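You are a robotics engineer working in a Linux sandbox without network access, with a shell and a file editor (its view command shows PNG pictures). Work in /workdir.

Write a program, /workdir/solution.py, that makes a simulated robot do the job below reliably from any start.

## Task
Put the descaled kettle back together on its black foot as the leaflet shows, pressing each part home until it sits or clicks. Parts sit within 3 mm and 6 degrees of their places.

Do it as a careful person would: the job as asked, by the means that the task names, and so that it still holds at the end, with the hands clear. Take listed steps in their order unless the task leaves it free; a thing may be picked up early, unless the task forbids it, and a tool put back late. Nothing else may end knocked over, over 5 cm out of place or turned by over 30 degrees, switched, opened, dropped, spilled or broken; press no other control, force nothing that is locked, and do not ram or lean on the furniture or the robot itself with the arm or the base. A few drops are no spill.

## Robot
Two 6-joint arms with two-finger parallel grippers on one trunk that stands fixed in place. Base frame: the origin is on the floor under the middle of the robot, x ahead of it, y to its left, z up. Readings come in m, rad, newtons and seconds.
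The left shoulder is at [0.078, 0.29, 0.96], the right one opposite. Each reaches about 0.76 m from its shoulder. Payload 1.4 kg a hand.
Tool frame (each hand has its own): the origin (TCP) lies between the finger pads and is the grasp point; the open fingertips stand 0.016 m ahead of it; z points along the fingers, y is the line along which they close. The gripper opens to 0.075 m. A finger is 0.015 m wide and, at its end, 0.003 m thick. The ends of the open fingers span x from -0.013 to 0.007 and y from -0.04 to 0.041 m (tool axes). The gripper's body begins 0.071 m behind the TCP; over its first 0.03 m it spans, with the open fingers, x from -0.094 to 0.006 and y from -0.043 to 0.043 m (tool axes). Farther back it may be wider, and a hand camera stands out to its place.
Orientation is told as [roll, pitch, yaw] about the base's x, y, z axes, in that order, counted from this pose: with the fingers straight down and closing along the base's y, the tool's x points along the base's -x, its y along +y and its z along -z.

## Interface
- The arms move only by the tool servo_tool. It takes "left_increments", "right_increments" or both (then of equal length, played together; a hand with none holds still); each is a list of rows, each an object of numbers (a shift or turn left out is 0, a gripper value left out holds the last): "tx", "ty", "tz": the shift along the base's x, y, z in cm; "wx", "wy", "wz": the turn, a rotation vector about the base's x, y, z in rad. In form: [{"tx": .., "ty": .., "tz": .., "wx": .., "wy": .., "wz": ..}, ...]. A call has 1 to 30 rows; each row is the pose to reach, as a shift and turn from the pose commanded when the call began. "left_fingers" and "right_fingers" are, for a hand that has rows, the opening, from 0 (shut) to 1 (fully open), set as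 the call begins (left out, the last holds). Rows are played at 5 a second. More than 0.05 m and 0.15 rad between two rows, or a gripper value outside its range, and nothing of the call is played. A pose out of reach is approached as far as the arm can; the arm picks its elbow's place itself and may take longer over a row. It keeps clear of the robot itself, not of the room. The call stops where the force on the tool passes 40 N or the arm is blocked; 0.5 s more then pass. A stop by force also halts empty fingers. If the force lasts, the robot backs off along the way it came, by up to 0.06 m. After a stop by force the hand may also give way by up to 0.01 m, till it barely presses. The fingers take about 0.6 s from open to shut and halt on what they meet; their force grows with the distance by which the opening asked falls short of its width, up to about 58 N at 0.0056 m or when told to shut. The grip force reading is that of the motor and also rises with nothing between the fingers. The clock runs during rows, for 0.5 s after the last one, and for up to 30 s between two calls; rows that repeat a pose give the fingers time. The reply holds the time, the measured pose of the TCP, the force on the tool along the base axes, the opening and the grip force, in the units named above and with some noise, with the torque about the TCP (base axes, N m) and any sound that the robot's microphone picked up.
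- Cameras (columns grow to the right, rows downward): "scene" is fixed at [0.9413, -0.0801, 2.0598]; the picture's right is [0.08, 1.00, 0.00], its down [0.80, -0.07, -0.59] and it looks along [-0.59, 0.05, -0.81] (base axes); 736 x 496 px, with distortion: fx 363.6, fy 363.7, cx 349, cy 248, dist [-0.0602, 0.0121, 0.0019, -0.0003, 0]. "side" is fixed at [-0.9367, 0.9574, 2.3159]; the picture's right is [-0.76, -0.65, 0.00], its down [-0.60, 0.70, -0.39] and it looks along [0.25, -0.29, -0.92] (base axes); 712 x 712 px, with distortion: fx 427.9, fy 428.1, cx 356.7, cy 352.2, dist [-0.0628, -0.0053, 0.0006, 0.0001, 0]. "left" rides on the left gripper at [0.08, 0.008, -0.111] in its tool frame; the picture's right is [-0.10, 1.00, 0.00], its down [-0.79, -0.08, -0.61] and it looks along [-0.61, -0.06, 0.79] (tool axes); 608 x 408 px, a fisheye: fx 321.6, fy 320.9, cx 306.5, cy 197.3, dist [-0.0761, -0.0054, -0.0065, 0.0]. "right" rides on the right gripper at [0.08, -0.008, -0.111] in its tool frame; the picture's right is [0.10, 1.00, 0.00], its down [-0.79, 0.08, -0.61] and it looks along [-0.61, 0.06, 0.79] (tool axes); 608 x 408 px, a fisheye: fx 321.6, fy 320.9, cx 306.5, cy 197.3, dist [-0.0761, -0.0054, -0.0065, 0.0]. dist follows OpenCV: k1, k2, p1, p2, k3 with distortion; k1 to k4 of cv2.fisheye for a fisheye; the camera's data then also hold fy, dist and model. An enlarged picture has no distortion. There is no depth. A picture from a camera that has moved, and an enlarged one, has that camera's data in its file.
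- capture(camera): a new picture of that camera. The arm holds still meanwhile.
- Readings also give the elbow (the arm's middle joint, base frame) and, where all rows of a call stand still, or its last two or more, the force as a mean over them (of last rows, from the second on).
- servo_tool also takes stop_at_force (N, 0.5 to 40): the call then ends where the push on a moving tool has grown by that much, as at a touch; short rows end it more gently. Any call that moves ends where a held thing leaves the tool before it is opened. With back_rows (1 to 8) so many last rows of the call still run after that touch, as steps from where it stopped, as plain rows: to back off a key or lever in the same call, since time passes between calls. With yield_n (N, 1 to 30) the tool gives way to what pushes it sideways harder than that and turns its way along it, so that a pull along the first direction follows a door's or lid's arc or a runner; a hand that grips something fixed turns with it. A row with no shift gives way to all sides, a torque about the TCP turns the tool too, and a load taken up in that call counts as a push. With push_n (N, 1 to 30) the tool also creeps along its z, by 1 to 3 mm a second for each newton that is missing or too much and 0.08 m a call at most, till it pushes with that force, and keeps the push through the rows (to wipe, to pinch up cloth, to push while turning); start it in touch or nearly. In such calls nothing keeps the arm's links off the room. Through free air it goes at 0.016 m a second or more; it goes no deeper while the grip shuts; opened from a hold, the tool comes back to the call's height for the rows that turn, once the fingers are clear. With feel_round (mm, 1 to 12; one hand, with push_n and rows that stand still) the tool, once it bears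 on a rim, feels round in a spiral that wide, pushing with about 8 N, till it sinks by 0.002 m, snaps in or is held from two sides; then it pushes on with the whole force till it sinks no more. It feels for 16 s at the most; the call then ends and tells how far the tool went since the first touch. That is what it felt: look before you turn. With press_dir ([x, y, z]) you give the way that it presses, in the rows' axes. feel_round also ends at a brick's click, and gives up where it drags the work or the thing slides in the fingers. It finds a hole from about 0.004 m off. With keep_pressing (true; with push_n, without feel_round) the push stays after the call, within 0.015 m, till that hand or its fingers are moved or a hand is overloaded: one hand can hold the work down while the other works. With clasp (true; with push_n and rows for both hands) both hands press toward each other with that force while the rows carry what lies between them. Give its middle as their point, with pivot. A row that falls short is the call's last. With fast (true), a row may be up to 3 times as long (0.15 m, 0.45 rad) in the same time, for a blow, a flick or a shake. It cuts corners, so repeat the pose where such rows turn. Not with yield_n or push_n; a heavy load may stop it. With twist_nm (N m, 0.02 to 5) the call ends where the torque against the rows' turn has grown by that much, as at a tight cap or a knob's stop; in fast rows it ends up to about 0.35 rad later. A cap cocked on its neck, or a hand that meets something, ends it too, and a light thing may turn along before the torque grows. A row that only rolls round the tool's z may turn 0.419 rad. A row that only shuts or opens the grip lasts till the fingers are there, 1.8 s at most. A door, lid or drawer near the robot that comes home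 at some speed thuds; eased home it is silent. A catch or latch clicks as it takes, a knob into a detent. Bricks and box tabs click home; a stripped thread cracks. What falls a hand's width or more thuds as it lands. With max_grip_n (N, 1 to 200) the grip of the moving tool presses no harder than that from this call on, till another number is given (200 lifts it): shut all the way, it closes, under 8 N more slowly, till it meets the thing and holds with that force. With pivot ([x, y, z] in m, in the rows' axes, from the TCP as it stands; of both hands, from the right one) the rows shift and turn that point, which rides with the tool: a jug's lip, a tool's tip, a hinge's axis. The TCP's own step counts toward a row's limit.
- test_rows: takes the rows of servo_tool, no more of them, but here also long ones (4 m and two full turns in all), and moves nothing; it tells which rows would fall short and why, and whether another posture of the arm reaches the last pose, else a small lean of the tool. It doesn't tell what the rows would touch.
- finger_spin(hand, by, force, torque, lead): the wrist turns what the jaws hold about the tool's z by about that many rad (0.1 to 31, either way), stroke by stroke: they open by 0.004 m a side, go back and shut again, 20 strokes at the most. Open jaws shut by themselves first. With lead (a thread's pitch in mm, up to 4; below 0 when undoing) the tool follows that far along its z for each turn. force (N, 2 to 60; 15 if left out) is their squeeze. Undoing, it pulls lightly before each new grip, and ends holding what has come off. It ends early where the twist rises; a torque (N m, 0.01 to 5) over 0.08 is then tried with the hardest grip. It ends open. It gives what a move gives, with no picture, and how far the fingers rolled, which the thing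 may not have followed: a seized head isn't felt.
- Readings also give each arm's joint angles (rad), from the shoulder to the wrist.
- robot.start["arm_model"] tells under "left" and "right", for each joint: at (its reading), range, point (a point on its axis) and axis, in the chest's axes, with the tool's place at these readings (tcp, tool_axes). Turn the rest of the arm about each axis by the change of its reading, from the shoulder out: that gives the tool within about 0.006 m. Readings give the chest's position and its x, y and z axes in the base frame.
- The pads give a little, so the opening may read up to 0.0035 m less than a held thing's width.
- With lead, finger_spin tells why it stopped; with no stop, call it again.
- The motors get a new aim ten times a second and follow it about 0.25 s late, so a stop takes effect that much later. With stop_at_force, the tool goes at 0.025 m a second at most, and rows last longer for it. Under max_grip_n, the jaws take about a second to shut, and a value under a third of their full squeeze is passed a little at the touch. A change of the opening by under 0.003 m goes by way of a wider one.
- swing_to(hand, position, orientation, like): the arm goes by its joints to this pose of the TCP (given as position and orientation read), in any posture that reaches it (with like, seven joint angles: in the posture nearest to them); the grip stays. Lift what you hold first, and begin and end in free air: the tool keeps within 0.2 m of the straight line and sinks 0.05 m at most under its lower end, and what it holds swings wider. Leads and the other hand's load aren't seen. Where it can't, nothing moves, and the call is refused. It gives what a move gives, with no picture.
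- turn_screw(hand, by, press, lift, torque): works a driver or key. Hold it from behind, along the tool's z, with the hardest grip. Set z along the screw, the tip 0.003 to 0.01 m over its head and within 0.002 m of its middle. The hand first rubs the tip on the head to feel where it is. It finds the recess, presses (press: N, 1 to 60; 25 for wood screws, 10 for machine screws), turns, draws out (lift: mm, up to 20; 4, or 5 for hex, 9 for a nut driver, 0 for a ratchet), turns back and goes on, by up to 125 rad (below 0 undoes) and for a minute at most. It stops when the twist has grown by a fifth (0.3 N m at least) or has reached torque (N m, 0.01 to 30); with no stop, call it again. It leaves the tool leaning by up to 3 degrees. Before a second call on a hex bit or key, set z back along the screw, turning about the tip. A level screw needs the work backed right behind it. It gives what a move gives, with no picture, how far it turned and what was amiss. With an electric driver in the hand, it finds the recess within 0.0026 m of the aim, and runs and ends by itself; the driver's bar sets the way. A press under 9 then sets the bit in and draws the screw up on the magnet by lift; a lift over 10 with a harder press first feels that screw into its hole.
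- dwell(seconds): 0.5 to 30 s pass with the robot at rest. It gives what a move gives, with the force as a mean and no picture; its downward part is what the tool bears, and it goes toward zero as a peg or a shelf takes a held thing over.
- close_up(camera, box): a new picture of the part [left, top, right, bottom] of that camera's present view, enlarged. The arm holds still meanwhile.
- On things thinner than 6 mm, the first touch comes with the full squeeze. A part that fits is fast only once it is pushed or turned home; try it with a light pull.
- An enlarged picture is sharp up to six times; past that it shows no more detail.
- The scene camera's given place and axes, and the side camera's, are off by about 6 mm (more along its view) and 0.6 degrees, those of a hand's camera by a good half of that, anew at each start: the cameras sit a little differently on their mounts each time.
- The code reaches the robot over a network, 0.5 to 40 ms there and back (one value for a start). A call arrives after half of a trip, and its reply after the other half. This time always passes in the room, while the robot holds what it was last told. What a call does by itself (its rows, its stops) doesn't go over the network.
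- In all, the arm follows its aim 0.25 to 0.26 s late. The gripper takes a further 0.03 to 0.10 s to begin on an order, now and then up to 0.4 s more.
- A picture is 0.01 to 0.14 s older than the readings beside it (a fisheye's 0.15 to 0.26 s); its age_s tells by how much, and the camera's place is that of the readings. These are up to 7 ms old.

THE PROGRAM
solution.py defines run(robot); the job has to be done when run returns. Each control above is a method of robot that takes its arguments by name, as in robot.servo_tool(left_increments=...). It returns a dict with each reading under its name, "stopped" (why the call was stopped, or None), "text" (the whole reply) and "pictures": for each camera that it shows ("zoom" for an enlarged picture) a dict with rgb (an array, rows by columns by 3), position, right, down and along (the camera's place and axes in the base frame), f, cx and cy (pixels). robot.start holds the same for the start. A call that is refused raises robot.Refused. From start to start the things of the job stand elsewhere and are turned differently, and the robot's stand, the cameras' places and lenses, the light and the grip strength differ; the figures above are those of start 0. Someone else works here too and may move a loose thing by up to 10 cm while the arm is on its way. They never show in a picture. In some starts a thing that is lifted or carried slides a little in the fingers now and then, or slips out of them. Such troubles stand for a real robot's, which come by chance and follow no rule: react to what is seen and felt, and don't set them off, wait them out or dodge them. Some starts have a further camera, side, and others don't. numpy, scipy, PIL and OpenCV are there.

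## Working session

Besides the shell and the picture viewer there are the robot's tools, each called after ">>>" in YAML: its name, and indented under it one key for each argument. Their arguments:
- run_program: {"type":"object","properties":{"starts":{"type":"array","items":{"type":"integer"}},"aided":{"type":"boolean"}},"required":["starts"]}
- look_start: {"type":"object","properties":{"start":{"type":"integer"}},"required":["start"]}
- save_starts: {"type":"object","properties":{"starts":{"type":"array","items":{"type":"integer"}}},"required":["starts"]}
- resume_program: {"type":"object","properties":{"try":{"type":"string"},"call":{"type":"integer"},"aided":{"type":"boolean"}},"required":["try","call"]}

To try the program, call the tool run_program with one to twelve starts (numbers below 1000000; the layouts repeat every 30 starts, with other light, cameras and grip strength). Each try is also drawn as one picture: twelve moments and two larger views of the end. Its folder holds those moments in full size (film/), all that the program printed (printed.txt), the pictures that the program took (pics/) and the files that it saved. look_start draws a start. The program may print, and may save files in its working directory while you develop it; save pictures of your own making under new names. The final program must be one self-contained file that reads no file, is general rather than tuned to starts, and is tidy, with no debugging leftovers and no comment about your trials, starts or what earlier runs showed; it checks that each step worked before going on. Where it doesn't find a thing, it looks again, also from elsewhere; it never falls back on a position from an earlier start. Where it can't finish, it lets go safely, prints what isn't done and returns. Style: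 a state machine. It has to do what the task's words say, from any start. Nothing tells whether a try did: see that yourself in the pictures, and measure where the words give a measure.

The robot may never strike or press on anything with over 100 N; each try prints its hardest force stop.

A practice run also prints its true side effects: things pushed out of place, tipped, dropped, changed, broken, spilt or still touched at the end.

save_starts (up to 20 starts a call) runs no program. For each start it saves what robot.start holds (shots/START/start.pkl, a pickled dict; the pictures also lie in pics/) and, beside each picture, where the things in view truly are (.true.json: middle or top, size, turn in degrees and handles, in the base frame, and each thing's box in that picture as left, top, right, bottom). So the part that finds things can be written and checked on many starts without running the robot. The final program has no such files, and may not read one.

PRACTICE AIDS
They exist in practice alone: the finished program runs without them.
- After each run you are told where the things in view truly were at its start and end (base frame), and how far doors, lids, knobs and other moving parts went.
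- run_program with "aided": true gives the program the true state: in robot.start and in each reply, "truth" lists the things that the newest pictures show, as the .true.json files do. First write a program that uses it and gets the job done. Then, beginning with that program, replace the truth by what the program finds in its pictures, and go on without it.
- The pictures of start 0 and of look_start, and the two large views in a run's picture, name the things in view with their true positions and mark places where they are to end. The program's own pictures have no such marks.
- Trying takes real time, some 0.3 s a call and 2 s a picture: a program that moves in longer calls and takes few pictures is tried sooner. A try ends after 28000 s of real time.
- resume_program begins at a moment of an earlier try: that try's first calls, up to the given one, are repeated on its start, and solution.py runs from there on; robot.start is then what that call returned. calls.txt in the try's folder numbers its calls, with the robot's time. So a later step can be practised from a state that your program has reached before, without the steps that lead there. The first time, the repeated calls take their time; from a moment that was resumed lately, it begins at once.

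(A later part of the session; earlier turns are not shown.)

View /tmp/a.png

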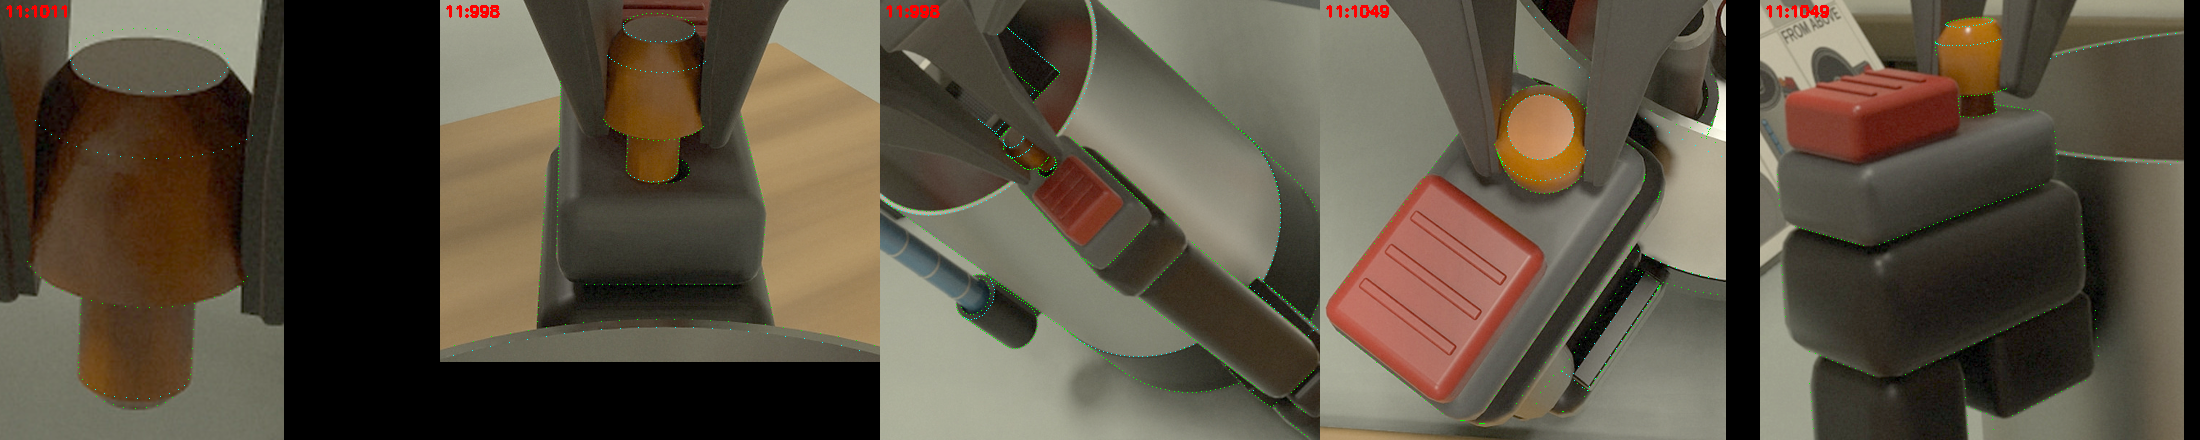

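```bash
cd /workdir; ls; wc -l src/*; cat lg.sh; ls runs | tail -15
```

```text
__pycache__
bak
bias.py
camtruth.pkl
camtruth.py
dev.py
dims.json
ed.py
exp1.py
fin.py
fiterr.py
full.py
land.py
lg.sh
lib.py
mk.sh
old_dev.py
part.py
pics
plan.py
plan.sh
pmodels.py
refit.py
refit2.py
runs
sfm.py
shots
smoke.py
snaps.py
solution.py
src
st.py
start0
surv.py
tools.py
tr.py
v.py
views.pkl
w.py
   207 src/a_base.py
    54 src/b_camera.py
   228 src/c_shape.py
    54 src/d_paint.py
   302 src/e_fit.py
   320 src/f_parts.py
   303 src/g_arm.py
   311 src/h_bench.py
   231 src/i_survey.py
   118 src/j_room.py
   272 src/k_plan.py
   180 src/l_eyes.py
   473 src/m_skills.py
   138 src/n_seek.py
   184 src/o_job.py
   145 src/y_dev.py
  3520 total
# lg.sh RUN from to : log lines between two call numbers
python3 - "$@" <<'P'
import sys,re,glob
f=glob.glob('/workdir/runs/%s*/log.txt'%sys.argv[1]);f=[x for x in f if x.endswith(sys.argv[1]+'/log.txt')] or f
a,b=int(sys.argv[2]),int(sys.argv[3]);n=0
for l in open(f[0]):
    m=re.search(r'(?:look|call|!!) (\d+)',l)
    if m: n=int(m[1])
    if a<=n<=b and not l.startswith(('Setback','  table')): print(re.sub(r' slop.* F',' F',l.rstrip()).replace('-0.0','0').replace('0.0 ','0 ').replace(' 0.',' .').replace('-0.','-.').replace('[0.','[.')[:170])
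P
027_start36
027_start37
027_start38
027_start39
028_start18
028_start30
028_start31
028_start32
028_start33
028_start34
028_start35
028_start36
028_start37
028_start38
028_start39
```

```bash
cd /workdir; cat src/m_*.py
```

```text
# ------------------------------------------------------------------ skills

def route_to(bench, arm, q, width=None):
    riders = [hand_balls(arm.width if width is None else width)]
    riders += [load_balls(body.shape, inv(arm.tool.T) @ body.T) for body in bench.known if arm.tool in body.line()]
    return Room(bench, arm).route(q, np.vstack(riders))


def travel(bench, arm, q, width=None):
    """Take an arm, with what it holds, to a posture by a free way."""
    corners = route_to(bench, arm, q, width)
    if corners is None:
        raise Awkward(f"there is no free way for the {arm.name} arm")
    arm.sweep(corners, width)


def reach(bench, arm, T, width=None):
    travel(bench, arm, arm.within_limits(arm.solve(T)[0]), width)


def park(bench, arm):
    if norm(arm.q - arm.parked) > 0.15:
        travel(bench, arm, arm.parked)


def take_vantage(bench, worker, tools, part, T):
    """Bring the other hand to where it sees a part well; tells whether it got there."""
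    helper = bench.other(worker)
    for q in itertools.islice(vantages(bench, worker, tools, part, T), 4):
        corners = route_to(bench, helper, q, WIDEST)
        if corners:
            helper.sweep(corners, WIDEST)
            return True
    return False


def check_grip(arm):
    if arm.held and arm.width < EMPTY:
        raise Lost(arm.held)


def push_at(bench, point, force):
    """A push down on a point of the kettle; beyond the foot's edge it leans inward, so as not to tip the kettle."""
    out = (point - bench.foot.T[:3, 3]) * (1, 1, 0)
    return -force * (EZ + unit(out) * np.interp(norm(out), (0.057, 0.085), (0, 0.2)))


class Watch:
    """Both hands' view of a part and of the kettle while the part is put in."""

    def __init__(self, bench, arm, part):
        self.bench, self.arm, self.part = bench, arm, part
        self.arms, self.support = [arm], np.full(2, 0.8)

    def call_helper(self, tools, T):
        if take_vantage(self.bench, self.arm, tools, self.part, T):
            self.arms = [self.arm, self.bench.other(self.arm)]

    def _jolted(self, mm):
        return {self.bench.foot: (self.bench.foot.local, doubt((mm, mm, 0.3), (0.1, 0.1, mm)))}

    def _long_shots(self, look, loosened):
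        for guess in look.realignments(self.part.host.line(), [self.part] * bool(self.arm.held) + self.arm.fingers):
            yield self._jolted(8) | loosened | guess
        for slip in look.slips(self.part) if self.arm.held else ():
            yield self._jolted(3) | slip

    def see(self, unrest):
        """Measure the part against its seat; the unrest is how far (mm) things may well have moved since last seen."""
        bench, part, foot, hosts = self.bench, self.part, self.bench.foot, self.part.host.line()
        check_grip(self.arm)
        seat = Frame(part.goal, shape=part.shape)
        look = Look(bench, self.arms, np.vstack([around(part, 0.012), around(seat, 0.012), around(part.host, 0.01)]))
        foot.covariance = foot.covariance + doubt((unrest, unrest, 0.02), (0.01, 0.01, unrest))
        for host in hosts[:-1]:
            host.local, host.covariance = blend(host.seat_near(), host.local, 0.6), doubt(0.35, (0.3, 0.3, 1))
        if self.arm.held:
            part.covariance = part.covariance + slide_doubt(part, 0.3, 0.6)
            guesses = [{part: (part.local, slide_doubt(part, 4, 8))}]
        else:
            guesses = [{part: (part.local, doubt(5, 8))}, {part: (part.seat_near(), doubt((0.5, 0.5, 1), 1.5))}]
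            part.local = blend(shifted(part.seat_near(), EZ * part.miss()[0][2]), part.local, 0.5)
            part.covariance = doubt((0.6, 0.6, 2), (1.5, 1.5, 2.5))
        look.fit([part] + hosts, [part] + hosts, [self._jolted(3) | guess for guess in guesses])
        support = np.array([look.least_verdict([part]), look.least_verdict(hosts)])
        if (support < 0.8 * self.support).any():
            look.consider(self._long_shots(look, guesses[-1]))
            support = np.array([look.least_verdict([part]), look.least_verdict(hosts)])
        self.support = support
        if support[1] < 0.85 * Look.SEEN:
            raise Lost(foot)
        if look.verdict(part) < Look.SEEN:
            raise Lost(foot if part.seated else part)


class Handling:
    """One part's move by one arm: take it up, then set it down or fit it."""

    GRIP = 35
    PUSHES = (3, 6)

    def __init__(self, bench, part, move):
        self.bench, self.part, self.move, self.arm = bench, part, move, move.arm
        self.hold, self.watch, self.verdict = move.grasp.tool, Watch(bench, move.arm, part), 1.0

    def _tool_for(self, T, height=0.0):
        return shifted(T @ inv(self.part.local), EZ * height)

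    def _see_around(self):
        """A wide look, which places the hand among the boards and the other parts."""
        bench, part = self.bench, self.part
        look = Look(bench, [self.arm])
        others = [body for body in bench.lying if body is not part and norm(body.middle - part.middle) < 0.2]
        part.covariance = into(part.T, doubt((2, 2, 0.7), (2, 2, 3)))
        before = part.T
        look.fit([part] + others + bench.boards, [part], [{part: (before, into(before, doubt((8, 8, 1), (3, 3, 15))))}])
        if look.verdict(part) < Survey.SURE:
            look.consider(look.shoves(part, [part], 0.1))
            look.consider(look.tumbles(part))
        if look.verdict(part) < 0.45:
            part.local = before if norm(gap(before, part.T)[0]) > 0.012 else part.T
            self._see_lying(np.interp(look.verdict(part), (0.2, 0.35), (0.45, Look.SEEN)))
        part.local = part.kind.nearest(part.T, before)

    def _see_lying(self, needed=Look.SEEN):
        part, before = self.part, self.part.T
        look = Look(self.bench, [self.arm], around(part, 0.012))
        part.covariance = part.covariance + into(before, doubt((0.7, 0.7, 0.1), 1.5))
        look.fit([part], [part])
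        if look.verdict(part) < Survey.SURE:
            look.consider([{part: (part.local, doubt(4, 12))}] + look.tumbles(part))
        self.verdict = look.verdict(part)
        if self.verdict < needed:
            part.local = before
            raise Lost(part)
        part.local = part.kind.nearest(part.T, before)
        return look

    def _see_held(self):
        part = self.part
        check_grip(self.arm)
        look = Look(self.bench, [self.arm], around(part, 0.014))
        look.fit([part], [part], [{part: (part.local, slide_doubt(part, 4, 8))}])
        if look.verdict(part) < max(0.9 * self.verdict, 0.45):
            look.consider(look.slips(part))
        self.verdict = look.verdict(part)
        if self.verdict < Look.SEEN:
            raise Lost(part)
        self._check_hold()

    def _check_place(self, tool, mm, degrees):
        """Make sure that the part still lies much as it did when a tool pose was chosen for it."""
        shift, turn = gap(tool, self.part.T @ self.hold)
        if norm(shift) > mm * MM or norm(turn) > degrees * DEG:
            raise Setback(f"the {self.part.name} lies otherwise than was thought")

    def take(self):
        arm, part, stop = self.arm, self.part, self.move.source
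        part.hang(None, stop.part)
        part.pushed = False
        park(self.bench, self.bench.other(arm))
        reach(self.bench, arm, shifted(stop.tool, stop.way_off), stop.opening)
        self._see_around()
        if len(part.kind.twins) == 1:
            settle_twins(self._see_lying().pictures, part, self.bench.screens)
        self._check_place(stop.tool, 7, 12)
        arm.settle(shifted(part.T @ self.hold, 0.8 * stop.way_off), (1.2, 3, 1.5, 1.5))
        planned = part.T @ self.hold
        arm.glide(planned, 6 * MM)
        try:
            self._see_lying()
            self._check_place(planned, 5, 9)
            arm.settle(part.T @ self.hold, (0.9, 0.9, 1.5, 1.5))
            arm.set_fingers(0.0, max_grip_n=self.GRIP)
            arm.set_fingers(None)
            if arm.width < EMPTY or abs(arm.width + MM - self.move.grasp.width) > 3 * MM:
                raise Lost(part)
        except Setback:
            self._let_go(stop)
            raise
        part.local = nudged(np.eye(4), offset(arm.tool.T, part.T @ self.hold) * (1, 0, 1, 0, 1, 0)) @ inv(self.hold)
        part.parent, part.covariance, arm.held = arm.tool, slide_doubt(part, 1, 2.5), part
        arm.lag.forget(1)
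        arm.glide(shifted(arm.tool.T, EZ * stop.rise), 8 * MM)
        self._see_held()

    def _check_hold(self):
        """Make sure that the part is still held much as the move was planned."""
        shift, turn = gap(self.hold, inv(self.part.local))
        if norm(shift) > 4 * MM or norm(turn) > 9 * DEG:
            raise Setback(f"the {self.part.name} has slid in the fingers")

    def _let_go(self, stop):
        self.arm.held = None
        self.arm.set_fingers(stop.opening)
        self.arm.glide(shifted(self.arm.tool.T, stop.way_off), 8 * MM)

    def set_down(self):
        arm, part, stop = self.arm, self.part, self.move.target
        reach(self.bench, arm, self._tool_for(stop.part, stop.rise))
        self._see_held()
        arm.settle(self._tool_for(stop.part, 6 * MM), (2, 2, 1, 3))
        arm.bear(self._tool_for(stop.part, -MM), -EZ, carry(part.local, part.kind.centre))
        if part.T[2, 3] > stop.part[2, 3] + MM:
            arm.bear(arm.tool.T, np.zeros(3), PINCH)
        part.hang(None, self.bench.rest_of(part.kind, part.T, 42))
        self._let_go(stop)
        self._see_around()

    def _over_seat(self, height):
        return self._tool_for(self.part.goal_near(self.move.target.tool @ self.part.local), height)

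    def _see(self, unrest):
        self.watch.see(unrest)
        self._check_hold()

    def bring(self):
        arm, part, stop, kind = self.arm, self.part, self.move.target, self.part.kind
        reach(self.bench, arm, self._over_seat(kind.approach))
        tools = [self._over_seat(kind.approach - 0.01), arm.tool.T, stop.tool, shifted(stop.tool, stop.way_off)]
        self.watch.call_helper(tools, tools[0] @ part.local)
        self._see(1.5)

    def _line_up(self, aside):
        arm, part, kind = self.arm, self.part, self.part.kind
        for _ in range(4):
            arm.settle(shifted(self._over_seat(kind.entry + 3.5 * MM), aside), (0.4, 1.3, kind.askew / 2, 0.4), part.local[:3, 3])
            self._see(0.3)
            shift, turn = part.miss()
            if norm((shift - aside)[:2]) < 0.6 * MM and norm(turn / (kind.askew, kind.askew, 1.2)) < DEG:
                break

    def _enter(self, lowest):
        """Lower the part gently into the mouth of its seat; where it lands on the rim, sway it, then try a little to each side."""
        arm, part = self.arm, self.part
        inward = math.atan2(*(arm.chain.points[0] - part.goal[:3, 3])[1::-1])
        asides = spokes(inward + np.arange(-1, 6) * 0.8 * math.pi) * np.array([0, 0.7, 0.9, 0.9, 1.1, 1.1, 1.5])[:, None] * MM
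        for aside in asides[:None if len(self.watch.arms) > 1 else 3]:
            self._line_up(aside)
            arm.bear(shifted(self._over_seat(max(part.kind.entry - 7.5 * MM, lowest)), aside), np.zeros(3), part.local[:3, 3])
            self.watch.see(0.6)
            if not part.entered and part.within(part.kind.entry + 2 * MM, 4 * MM, 5):
                arm.sway(shifted(self._over_seat(part.miss()[0][2] - 1.5 * MM), aside), part.local[:3, 3])
                self.watch.see(1)
            if part.entered:
                return
            arm.withdraw(EZ * (part.kind.entry + 4 * MM - part.miss()[0][2]))
            self._see(1)
            if Room(self.bench, arm).clearance(arm.solve(self._over_seat(part.kind.inside - MM))[0], hand_balls(arm.width)) < MM:
                break
        raise Awkward(f"the {part.name} does not go in")

    def put_in(self):
        """Bring the part into its seat, push it lightly if the hand can follow it that far, and let go.

        A part on another with a catch is let go before it clicks, as a click in the hand may jerk that catch open.
        """
        bench, arm, part, stop = self.bench, self.arm, self.part, self.move.target
        drop = part.kind.approach - stop.rise
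        lowest = drop if drop > 5 * MM else 2.5 * MM if part.kind.catch and part.host.kind.catch else 0.0
        try:
            self._enter(lowest)
        except Setback:
            arm.withdraw(EZ * max(part.kind.approach - part.miss()[0][2], MM))
            raise
        for force in (1.2,) * bool(part.miss()[0][2] > lowest + 2.5 * MM) if lowest else self.PUSHES:
            arm.bear(self._over_seat(lowest), push_at(bench, part.goal[:3, 3], force), part.local[:3, 3])
            part.pushed = not lowest
            if part.kind.catch and bench.open_catches(part) <= 0:
                break
        arm.bear(self._over_seat(lowest), np.zeros(3), part.local[:3, 3])
        shift = part.miss()[0]
        part.hang(part.host, shifted(part.goal_near(part.T), EZ * max(shift[2], 0)))
        self._let_go(stop)


FINGERTIP = np.array([0, 0, 16.5]) * MM
HOVER = 0.022


def fingertip_poses(spot, leans):
    """Tool poses, upright or at some leans (degrees), that put the shut fingertips on a spot."""
    tilts = [np.zeros(3)] + [way * lean * DEG for lean in leans for way in spokes(np.arange(8) * math.pi / 4)]
    turns = [rot(tilt) @ rot(EZ * yaw) @ FINGERS_DOWN for tilt in tilts for yaw in np.arange(0, 360, 15) * DEG]
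    return np.array([pose(R, spot - R @ FINGERTIP) for R in turns])


def pokes(bench, arm, spot, partner, shunned=np.zeros(3)):
    """Tool poses and postures in which an arm can press on a spot, best first; the hand keeps back from one side."""
    tools = fingertip_poses(spot, (12, 25))
    joints, margins = arm.solve(shifted(tools, EZ * 6 * MM))
    room = Room(bench, arm, partner=[partner])
    costs = 0.4 * np.linalg.norm(joints - arm.q, axis=1) + 24 * (1 + tools[:, 2, 2]) + 2 * np.exp(-margins / 0.15)
    for i in np.argsort(costs + 40 * (carry_each(tools, ROUGH_HAND[:, :3]) @ shunned).max(1)):
        if margins[i] > 0.07 and room.clearance(joints[i], hand_balls(0.0)) > 3 * MM:
            yield tools[i], joints[i]


def hover(bench, arm, T):
    """Bring the shut fingers over a place where they are to press."""
    above = shifted(T, EZ * HOVER)
    if route_to(bench, arm, arm.solve(above)[0], 0.0) is None:
        park(bench, bench.other(arm))
    reach(bench, arm, above, 0.0)


def lowest_edge(T):
    """From the middle of the shut fingertips to where they first meet a level top."""
    return -T[:3, :3] @ (np.clip(T[2, :3] / 0.1, -1, 1) * (5.5, 2.4, 0) * MM)


def push_down(arm, T, depth, force):
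    arm.settle(shifted(T, EZ * 4 * MM), (1, 2, 2, 3), FINGERTIP)
    arm.bear(shifted(T, -EZ * depth), force, FINGERTIP)


@contextmanager
def steadied(bench, spot):
    """Hold the kettle's other side down, if a push on a spot would tip it; gives the arms that are free to push."""
    out = (spot - bench.foot.T[:3, 3]) * (1, 1, 0)
    worker, helper = sorted(bench.arms, key=lambda arm: -arm.side * out[1])
    if norm(out) > 0.06:
        top = [part for part in bench.parts if part.seated and part.kind.name in ("jug", "lid")][-1]
        rest = min(carry(top.T, top.kind.spots), key=lambda rest: rest @ (unit(out) - 0.2 * helper.side * EY))
        for T, q in itertools.islice(pokes(bench, helper, rest, worker.parked, unit(out)), 6):
            if any(pokes(bench, worker, spot, q)):
                relative = inv(top.T) @ T
                hover(bench, helper, T)
                Look(bench, [helper], around(top, 0.012)).fit(top.line(), [bench.foot])
                try:
                    push_down(helper, top.T @ relative, 0.0, -8 * EZ)
                    yield [worker]
                finally:
                    helper.withdraw(EZ * HOVER)
                return
    yield bench.arms


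class Pressing:
    """Presses a part that stands in its seat home, no harder than it takes."""

    # The push (N) for a part with no catch, how later pushes grow, and the most that the kettle bears unsteadied.
    PLAIN, MORE, LIGHT = 7, np.array([0, 2.5, 5.5, 9]), 6.6

    def __init__(self, bench, part, watch=None):
        self.bench, self.part, self.watch, self.snaps = bench, part, watch, bench.heard("snap")

    def _see(self):
        part = self.part
        self.watch.see(1.5)
        if part.kind.catch and self.sits:
            part.local = blend(part.seat_near(), part.local, 0.2)
        if not part.entered:
            raise Setback(f"the {part.name} is not in its seat")

    @property
    def sits(self):
        if self.part.kind.catch:
            return self.bench.open_catches(self.part) <= 0
        return self.part.pushed and self.part.within(MM, 2 * MM, 3.5)

    def _poke(self, arms, spot, force):
        """Press with the shut fingertips; tells whether they could reach the spot."""
        bench, part = self.bench, self.part
        point = carry(part.T, spot)
        for arm in sorted(arms, key=lambda arm: norm(arm.tool.T[:3, 3] - point)):
            other = bench.other(arm)
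            for T, _ in pokes(bench, arm, point, other.parked if other in arms else other.q):
                if not self.watch or arm.width > EMPTY or arm.distance(arm.q, arm.solve(shifted(T, EZ * HOVER))[0]) > 8 * MM:
                    hover(bench, arm, T)
                    self.watch = Watch(bench, arm, part)
                    self._see()
                T = shifted(T, carry(part.T, spot) - point - lowest_edge(T) * (len(part.kind.spots) == 1))
                push_down(arm, T, np.clip(part.miss()[0][2], 0, 0.02), push_at(bench, point, force) if other in arms else -force * EZ)
                arm.withdraw(EZ * (T[2, 3] + HOVER - arm.tool.T[2, 3]))
                return True
        return False

    def _pinch(self, force):
        """Push a part that others cover by holding it lightly at its sides."""
        bench, part = self.bench, self.part
        rooms = [Room(bench, arm, [body for body in bench.lying if body is not part], [bench.other(arm).parked]) for arm in bench.arms]
        station = Station(rooms, part.kind, part.kind.variants(part.T), 0.0, Planner.TAKING)
        move = best_move(station, station, 20)
        if not move:
            raise Setback(f"no finger can reach the {part.name}")
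        arm, hold, stop = move.arm, inv(part.T) @ move.source.tool, move.source
        park(bench, bench.other(arm))
        reach(bench, arm, shifted(stop.tool, stop.way_off), stop.opening)
        self.watch = Watch(bench, arm, part)
        for share in (0.8, 0):
            self._see()
            arm.settle(shifted(part.T @ hold, share * stop.way_off), (0.9, 1.5, 1.5, 1.5))
        arm.set_fingers(0.0, max_grip_n=12)
        arm.set_fingers(None)
        arm.bear(shifted(arm.tool.T, -EZ * MM), push_at(bench, part.middle, force), PINCH)
        arm.bear(part.T @ hold, np.zeros(3), PINCH)
        arm.set_fingers(stop.opening)
        arm.glide(shifted(arm.tool.T, stop.way_off), 8 * MM)

    def _press(self, arms, force):
        """Press where the part stands highest and, if need be, lowest; tells whether that is enough.

        After a click, it is more likely another catch that is open.
        """
        part, clicked = self.part, self.bench.heard("snap") > self.snaps
        spots = sorted(part.kind.spots, key=lambda spot: -carry(part.T, spot)[2])
        for order in (spots, spots[::-1])[:len(spots)]:
            if not any(self._poke(arms, spot, force) for spot in order):
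                self._pinch(min(force, self.LIGHT))
            part.pushed = True
            self._see()
            if self.sits:
                return True
        return clicked

    def run(self, rounds=None):
        if self.watch:
            self._see()
        forces = (self.part.kind.catch or self.PLAIN) + self.MORE[:rounds]
        light, firm = forces[forces < self.LIGHT], forces[forces > self.LIGHT]
        if not (self.watch and self.sits) and not any(self._press(self.bench.arms, force) for force in light) and len(firm):
            with steadied(self.bench, carry(self.part.T, self.part.kind.spots[0])) as arms:
                any(self._press(arms, force) for force in firm)


def nudge(bench, part, length=0.035):
    """Shove a part that no grasp can take toward where it lies freer and in easier reach."""
    skin, others = carry(part.T, part.shape.skin), [body for body in bench.lying if body is not part]
    middle = np.r_[carry(part.T, part.kind.centre)[:2], bench.ground(skin).max() + 5 * MM]
    rooms, choices = {}, []
    for arm in bench.arms:
        rooms[arm] = [Room(bench, arm, bodies, [bench.other(arm).parked]) for bodies in (others + [part], others)]
        for way in spokes(np.arange(12) * math.pi / 6):
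            moved = skin[::4] + way * length
            if bench.in_zone(moved, 0.01).all() and bench.ground(moved).max() < middle[2]:
                cost = abs(norm((moved.mean(0) - arm.chain.points[0])[:2]) - 0.38) - min(rooms[arm][1].coarse.query(moved)[0].min(), 0.03)
                tools = fingertip_poses(middle + way * (((skin - middle) @ way).min() - 0.01), (20, 35, 50))
                joints, margins = arm.solve(np.array([shifted(tools, way * step) for step in np.linspace(0, length + 0.01, 4)]))
                choices += [(cost + 0.03 * tools[i, 2, 2], arm, joints[:, i]) for i in np.flatnonzero(margins.min(0) > 0.07)]
    for _, arm, path in sorted(choices, key=lambda choice: choice[0]):
        if all(room.clearance(q, hand_balls(0.0)).min() > 2 * MM for room, q in zip(rooms[arm], (path[:1], path))):
            park(bench, bench.other(arm))
            travel(bench, arm, arm.displaced(path[0], EZ * HOVER), 0.0)
            Look(bench, [arm]).fit(bench.fixtures, [])
            arm.settle(arm.pose_at(path[0]), (2, 1, 3, 3), FINGERTIP)
            arm.bear(arm.pose_at(path[-1]), np.zeros(3), FINGERTIP, 6 * MM)
            arm.sweep([path[-2], arm.displaced(path[-2], EZ * 0.04)])
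            return
    raise Setback(f"the {part.name} can be neither taken nor shoved")


def unload(bench, arm):
    """Put down, by feel, a part that may hang anyhow in the fingers."""
    part, move = arm.held, Planner(bench, arm.held).aside().move
    if move:
        T = move.target.tool
    else:
        spots = np.array(list(itertools.product(np.arange(0.3, 0.5, 0.02), arm.side * np.arange(0.1, 0.5, 0.02), [0.0])))
        spots = spots[bench.in_zone(spots, part.shape.radius + 0.02)]
        spot = spots[cKDTree(Room(bench, arm).coarse.data[:, :2]).query(spots[:, :2])[0].argmax()]
        T = pose(FINGERS_DOWN, spot + EZ * (bench.ground(spot) + FINGERTIP[2] + 3 * MM))
    hang = np.linalg.norm(carry(part.local, part.shape.skin), axis=1).max()
    lowest, highest = TABLE_TOP + hang + 0.02, TABLE_TOP + hang + 0.19
    for q, height in ((arm.q, highest), (arm.solve(T)[0], highest), (arm.solve(T)[0], lowest)):
        travel(bench, arm, arm.displaced(q, EZ * max(height - arm.pose_at(q)[2, 3], 0.01)))
    arm.touch_down(T)
    part.hang(None)
    arm.held = None
    arm.set_fingers(arm.width + 0.012)
    arm.withdraw(-0.04 * arm.tool.T[:3, 2])
```

```bash
cd /workdir; cat src/o_*.py src/n_*.py
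```

```text
# --------------------------------------------------------------------- job

class State(Enum):
    SURVEY = auto()
    CHOOSE = auto()
    TAKE = auto()
    SET_DOWN = auto()
    PUT_IN = auto()
    PRESS = auto()
    MEND = auto()
    NUDGE = auto()
    RECOVER = auto()
    SEEK = auto()
    INSPECT = auto()
    FINISH = auto()
    END = auto()


class Job:
    """The state machine. Each state is the method of its name, and returns the next one."""

    # How many setbacks, and how many moves in all, one step of the leaflet may take.
    MOST_SETBACKS, MOST_MOVES = 14, 36
    # How far from its seat a part may be in height, sideways and in degrees.
    HOME = (2.5 * MM, 2.5 * MM, 5)
    OUTER = "foot jug gauge handle switch cap lens lid knob".split()

    def __init__(self, robot):
        self.robot, self.bench = robot, Bench(robot)
        self.surveyor = Survey(self.bench)
        self.setbacks, self.moves, self.mended = Counter(), Counter(), Counter()
        self.handling = self.watch = self.trouble = self.lost = None
        self.final = self.surveyed = self.inspected = False

    def run(self, state=State.SURVEY):
        while state is not State.END:
            try:
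                state = getattr(self, state.name.lower())()
            except (Setback, self.robot.Refused) as trouble:
                print(f"Setback: {trouble}.")
                self.trouble = trouble
                if state in (State.TAKE, State.SET_DOWN, State.PUT_IN):
                    self.handling.part.spurned += [self.handling.hold] * (3 if isinstance(trouble, Awkward) else 1)
                self.setbacks[self.bench.due] += 5 if isinstance(trouble, Missing) else 1
                state = State.RECOVER if self.setbacks[self.bench.due] < self.MOST_SETBACKS else State.FINISH

    def survey(self):
        self.surveyor.run()
        self.surveyed = True
        return State.CHOOSE

    def choose(self):
        bench, due = self.bench, self.bench.due
        if bench.open_catches() > 0 and not any(arm.held for arm in bench.arms):
            return State.MEND
        self.mended.clear()
        bench.catches_given_up = max(0, bench.catches_given_up + min(bench.open_catches(due if due and due.entered else None), 0))
        if due is None:
            return State.FINISH if self.inspected else State.INSPECT
        self.moves[due] += 1
        if self.moves[due] > self.MOST_MOVES:
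            return State.FINISH
        if not (due.known and bench.foot.known):
            return State.SEEK
        if bench.site is None:
            bench.site = choose_site(bench)
        if due.entered and not bench.holder(due):
            self.watch = None
            return State.PRESS
        if not any(arm.held for arm in bench.arms):
            Search(self.surveyor).check_table()
        part, plan = next_move(bench, due)
        if not plan.move and bench.holder(part):
            raise Lost(part)
        if not plan.move:
            return State.NUDGE
        self.handling, self.final = Handling(bench, part, plan.move), plan.final
        return State.TAKE

    def take(self):
        if not self.handling.arm.held:
            self.handling.take()
        return State.PUT_IN if self.final and self.bench.due.host else State.SET_DOWN

    def set_down(self):
        self.handling.set_down()
        if self.final:
            Search(self.surveyor).check_heading(self.bench.foot)
            shift, turn = gap(self.bench.site, self.bench.foot.T)
            self.bench.foot.seated = norm(shift) < 7 * MM and norm(turn) < 4 * DEG
        return State.CHOOSE

    def put_in(self):
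        self.handling.bring()
        self.handling.put_in()
        self.watch = self.handling.watch
        return State.PRESS

    def press(self):
        bench, part = self.bench, self.bench.due
        part.hang(part.host)
        Pressing(bench, part, self.watch).run()
        if not part.within(*self.HOME):
            raise Setback(f"the {part.name} does not go home")
        part.seated = True
        return State.CHOOSE

    def mend(self):
        """Press the parts whose catch may have given way, one after the other, beginning under the last one put in."""
        bench = self.bench
        seated = [part for part in bench.parts[::-1] if part.seated]
        suspect = min([part for part in seated[0].line()[1:] + seated if part.kind.catch and not bench.buried(part)], key=self.mended.__getitem__, default=None)
        if suspect and self.mended[suspect] < 2:
            self.mended[suspect] += 1
            Pressing(bench, suspect).run(2 * self.mended[suspect])
        else:
            bench.catches_given_up += bench.open_catches()
        return State.CHOOSE

    def nudge(self):
        self.lost = self.bench.due
        nudge(self.bench, self.lost)
        return State.SEEK

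    def recover(self):
        bench = self.bench
        if not self.surveyed:
            return State.SURVEY
        if isinstance(self.trouble, Lost):
            self.lost = self.trouble.part
        if isinstance(self.trouble, Crowded):
            bench.elbow_room += 0.012
        for arm in bench.arms:
            if arm.held:
                arm.set_fingers(0.0)
            if arm.held and arm.width < EMPTY:
                self.lost, arm.held = arm.held, None
                self.lost.hang(None, shifted(self.lost.T, -EZ * bench.lift_of(self.lost.shape, self.lost.T)))
        for arm in bench.arms:
            if not arm.held:
                park(bench, arm)
        return State.SEEK if self.lost else State.CHOOSE

    def seek(self):
        bench = self.bench
        part, self.lost = self.lost or (bench.due if bench.foot.known else bench.foot), None
        if bench.holder(part):
            unload(bench, bench.holder(part))
        Search(self.surveyor).run(part)
        return State.CHOOSE

    def inspect(self):
        """Look at the finished kettle from two sides; what does not sit any more is due again."""
        bench = self.bench
        self.inspected = True
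        outer = [part for part in bench.parts if part.kind.name in self.OUTER]
        for arm, sights in zip(bench.arms, ("switch", "gauge")):
            park(bench, bench.other(arm))
            part = next(part for part in outer if part.kind.name == sights)
            take_vantage(bench, bench.other(arm), [bench.other(arm).tool.T], part, part.T)
            look = Look(bench, [arm], bench.kettle_at(bench.site))
            for part in outer:
                part.covariance = part.covariance + doubt(1, 1)
            look.fit(outer, outer)
            for part in outer[1:]:
                if colour_score(look.pictures[0], part, bench.screens)[1] > 0.4:
                    part.seated &= look.verdict(part) > Look.SEEN and part.within(*self.HOME)
        return State.CHOOSE

    def finish(self):
        bench = self.bench
        for arm in sorted(bench.arms * 2, key=lambda arm: bool(arm.held)):
            try:
                if arm.held:
                    unload(bench, arm)
                park(bench, arm)
            except (Setback, self.robot.Refused) as trouble:
                print(f"Setback: {trouble}.")
        left = [part.name for part in bench.parts if not part.seated]
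        left += ["a catch that does not click"] * (bench.open_catches() + bench.catches_given_up > 0)
        print(f"Not done: {', '.join(left)}." if left else "The kettle is together.")
        return State.END


# ------------------------------------------------------ looking for lost parts

class Search:
    """Looks for parts that are not where they were: close by, then over the whole table, then from many sides."""

    def __init__(self, survey):
        self.survey, self.bench = survey, survey.bench

    def _scan_from(self, arm, postures, lost=None):
        """A scan from the first of some postures that the arm can get to."""
        bench = self.bench
        room = Room(bench, arm)
        for q in postures:
            corners = room.clearance(q, ROUGH_HAND, 0.03) > 0.02 and route_to(bench, arm, q, WIDEST)
            if corners:
                arm.sweep(corners)
                arm.set_fingers(WIDEST)
                look = Look(bench, [arm])
                look.fit(bench.fixtures, [])
                if lost:
                    self._try_nearby(look, lost)
                return [Scan(bench, still(look.pictures[0], arm.hand))]
        return []

    def _try_nearby(self, look, part):
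        """See whether a lost part, with all that sits on it, has only been pushed along, or has come to sit in its place."""
        bench, before = self.bench, part.local
        group = sorted([each for each in bench.parts if part in each.line()], key=lambda each: -each.shape.radius)
        seats = [{part: (part.goal, doubt((1, 1, 4), 3))}] if part is bench.due and part.host in bench.known else []
        part.known, part.covariance = True, into(before, doubt((4, 4, 1), (2, 2, 8)))
        look.fit(group, [part], seats)
        look.consider(look.shoves(part, group[:2], 0.1))
        if not (part.seated or part.entered):
            look.consider(look.tumbles(part))
        part.known = look.verdict(group[0]) > Survey.SURE
        if not part.known:
            part.local = before

    def glance(self, part):
        """Scans, from up to two sides, of where a part was thought to be, by the nearer free hand."""
        bench, scans = self.bench, []
        place = np.r_[part.middle[:2], TABLE_TOP]
        arm = min(bench.arms, key=lambda arm: norm(place - arm.chain.points[0]) + 0.3 * norm(place - arm.tool.T[:3, 3]) + bool(arm.held))
        park(bench, bench.other(arm))
        part.hang(None)
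        part.known, poses = False, []
        for distance, elevation, azimuth in itertools.product((0.27, 0.33, 0.39), (65, 50, 78), np.arange(0, 360, 20) * DEG):
            eye = place - rot(EZ * azimuth) @ rot(EY * elevation * DEG) @ EX * distance
            poses.append(pose(rot(EZ * azimuth) @ rot(EY * (elevation - 62) * DEG) @ FINGERS_DOWN, eye) @ pose(None, -arm.camera.local[:3, 3]))
        joints, margins = arm.solve(np.array(poses))
        high_enough = np.array(poses)[:, 2, 3] > TABLE_TOP + self.tallest_lost + 0.04
        joints = joints[(margins > 0.1) & high_enough]
        for roll in (-0.8, 0.8):
            if not part.known:
                scans += self._scan_from(arm, sorted(joints, key=lambda q: abs(q[5] - roll) + 10 * arm.pose_at(q)[2, 3]), part)
        return scans

    @property
    def tallest_lost(self):
        lost = [part for part in self.bench.parts if part not in self.bench.known]
        return max([part.shape.skin[:, 2].max() + (part.T[2, 3] - TABLE_TOP) * part.seated for part in lost], default=0.0)

    def overview(self):
        """A scan from the fixed camera, which also shows what else has been moved."""
        bench = self.bench
        for arm in bench.arms:
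            park(bench, arm)
        picture = self.survey.overview()
        for part in [part for part in bench.known if not part.parent]:
            if colour_score(picture, part, bench.fixtures)[1] > 0.7 and verdict([picture], part, bench.fixtures) < 0.1:
                part.known = False
        return [Scan(bench, picture)]

    def check_table(self):
        """Make sure that the fixed camera still shows each loose part as it did before, where no arm hides it."""
        bench, picture = self.bench, self.survey.overview(0.5)
        picture.shade = SHADE
        centres, radii = map(np.concatenate, zip(*[arm.balls(arm.q, ROUGH_HAND) for arm in bench.arms]))
        for part in bench.lying:
            apart = np.linalg.norm(np.cross(centres - part.middle, unit(picture.eye - part.middle)), axis=1) - radii
            if not part.seated and apart.min() > part.shape.radius and colour_score(picture, part, bench.fixtures)[1] > 0.85:
                (place, before), now = part.last_sight, verdict([picture], part, bench.fixtures)
                part.last_sight = part.middle, now
                if now < 0.5 * (before if norm(place - part.middle) < 4 * MM else min(before, 0.5)) - 0.08:
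                    raise Lost(part)

    def check_heading(self, part):
        """Have the fixed camera tell which way a nearly round part faces, as a hand's view may miss what shows it."""
        if len(part.kind.twins) > 1:
            for arm in self.bench.arms:
                park(self.bench, arm)
            settle_twins([self.survey.overview(0.8)], part, self.bench.fixtures)

    def tours(self):
        scans = []
        for arm in [arm for arm in self.bench.arms if not arm.held]:
            for x, y, z, *angles in Survey.TOUR:
                lowest = max(z, TABLE_TOP + self.tallest_lost + 0.05)
                scans += self._scan_from(arm, [arm.posture(x, y, lowest + more, *angles) for more in (0, 0.04, 0.08)])
            park(self.bench, arm)
        return scans

    def _find_kettle(self, scans):
        """Look for the foot with all that sits on it."""
        bench, foot, pictures = self.bench, self.bench.foot, [scan.picture for scan in scans]
        group = [part for part in bench.parts if foot in part.line()]
        mark = max(group, key=lambda part: part.shape.radius)
        raised, best = inv(foot.T) @ mark.T, (Survey.LIKELY, foot.local, False)
        for _, T in [found for scan in scans for found in scan.find(mark.kind, [shifted(mark.kind.rests[0], EZ * raised[2, 3])], 4)]:
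            T = T @ inv(raised)
            foot.local, foot.covariance = upright(*T[:2, 3], bench.ground(T[:3, 3]), heading(T)), doubt((8, 8, 1), (1, 1, 8))
            fit(pictures, group, bench.fixtures + group, [foot], (8, 5, 3, 2, 1))
            best = max(best, (verdict(pictures, mark, bench.fixtures + group), foot.local, True), key=lambda result: result[0])
        _, foot.local, foot.known = best

    def _gather(self, scans, needed):
        if scans and not self.bench.foot.known and self.bench.foot.seated:
            self._find_kettle(scans)
        if scans and (self.bench.foot.known or not self.bench.foot.seated):
            self.survey.gather(scans, needed, 4, every_rest=True)

    def run(self, part):
        """Look for a part, beginning where it was last thought to be, if anywhere."""
        scans = self.glance(part) if part.known else []
        if not part.known:
            self._gather(scans, Survey.SURE)
        if not part.known:
            scans += self.overview()
            self._gather(scans[-1:], Survey.LIKELY)
        if not part.known:
            scans = self.tours() + scans
            self._gather(scans, Survey.LIKELY)
        if not part.known:
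            raise Missing(f"the {part.name} is nowhere to be seen")
        if not part.parent:
            self.check_heading(part)
```

```bash
cd /workdir; python3 w.py 28:35:945 28:35:964 28:35:999 28:35:177 cols=2; cat w.py
```

```text
# w.py run:n run:n ... [size= cols= crop= bare=]
exec(open('/workdir/dev.py').read())
o=dict(size=380,cols=5,crop=True,bare=False,g=.6,when='after');o.update({x.split('=')[0]:eval(x.split('=')[1]) for x in sys.argv[1:] if '=' in x});ims=[]
for x in sys.argv[1:]:
    if '=' in x: continue
    r,s,n=x.split(':');b,pics,bodies=load_look('%03d_start%s/'%(int(r),s),int(n),o['when'])
    for p in pics:
        im=draw(p,[] if o['bare'] else bodies,b.screens,size=o['size'],crop=o['crop'],g=o['g']);cv2.putText(im,s+':'+n,(4,16),0,.5,(0,0,255),2);ims.append(im)
cv2.imwrite('/tmp/a.png',tile(ims,min(o['cols'],len(ims)),(o['size'],)*2))
```

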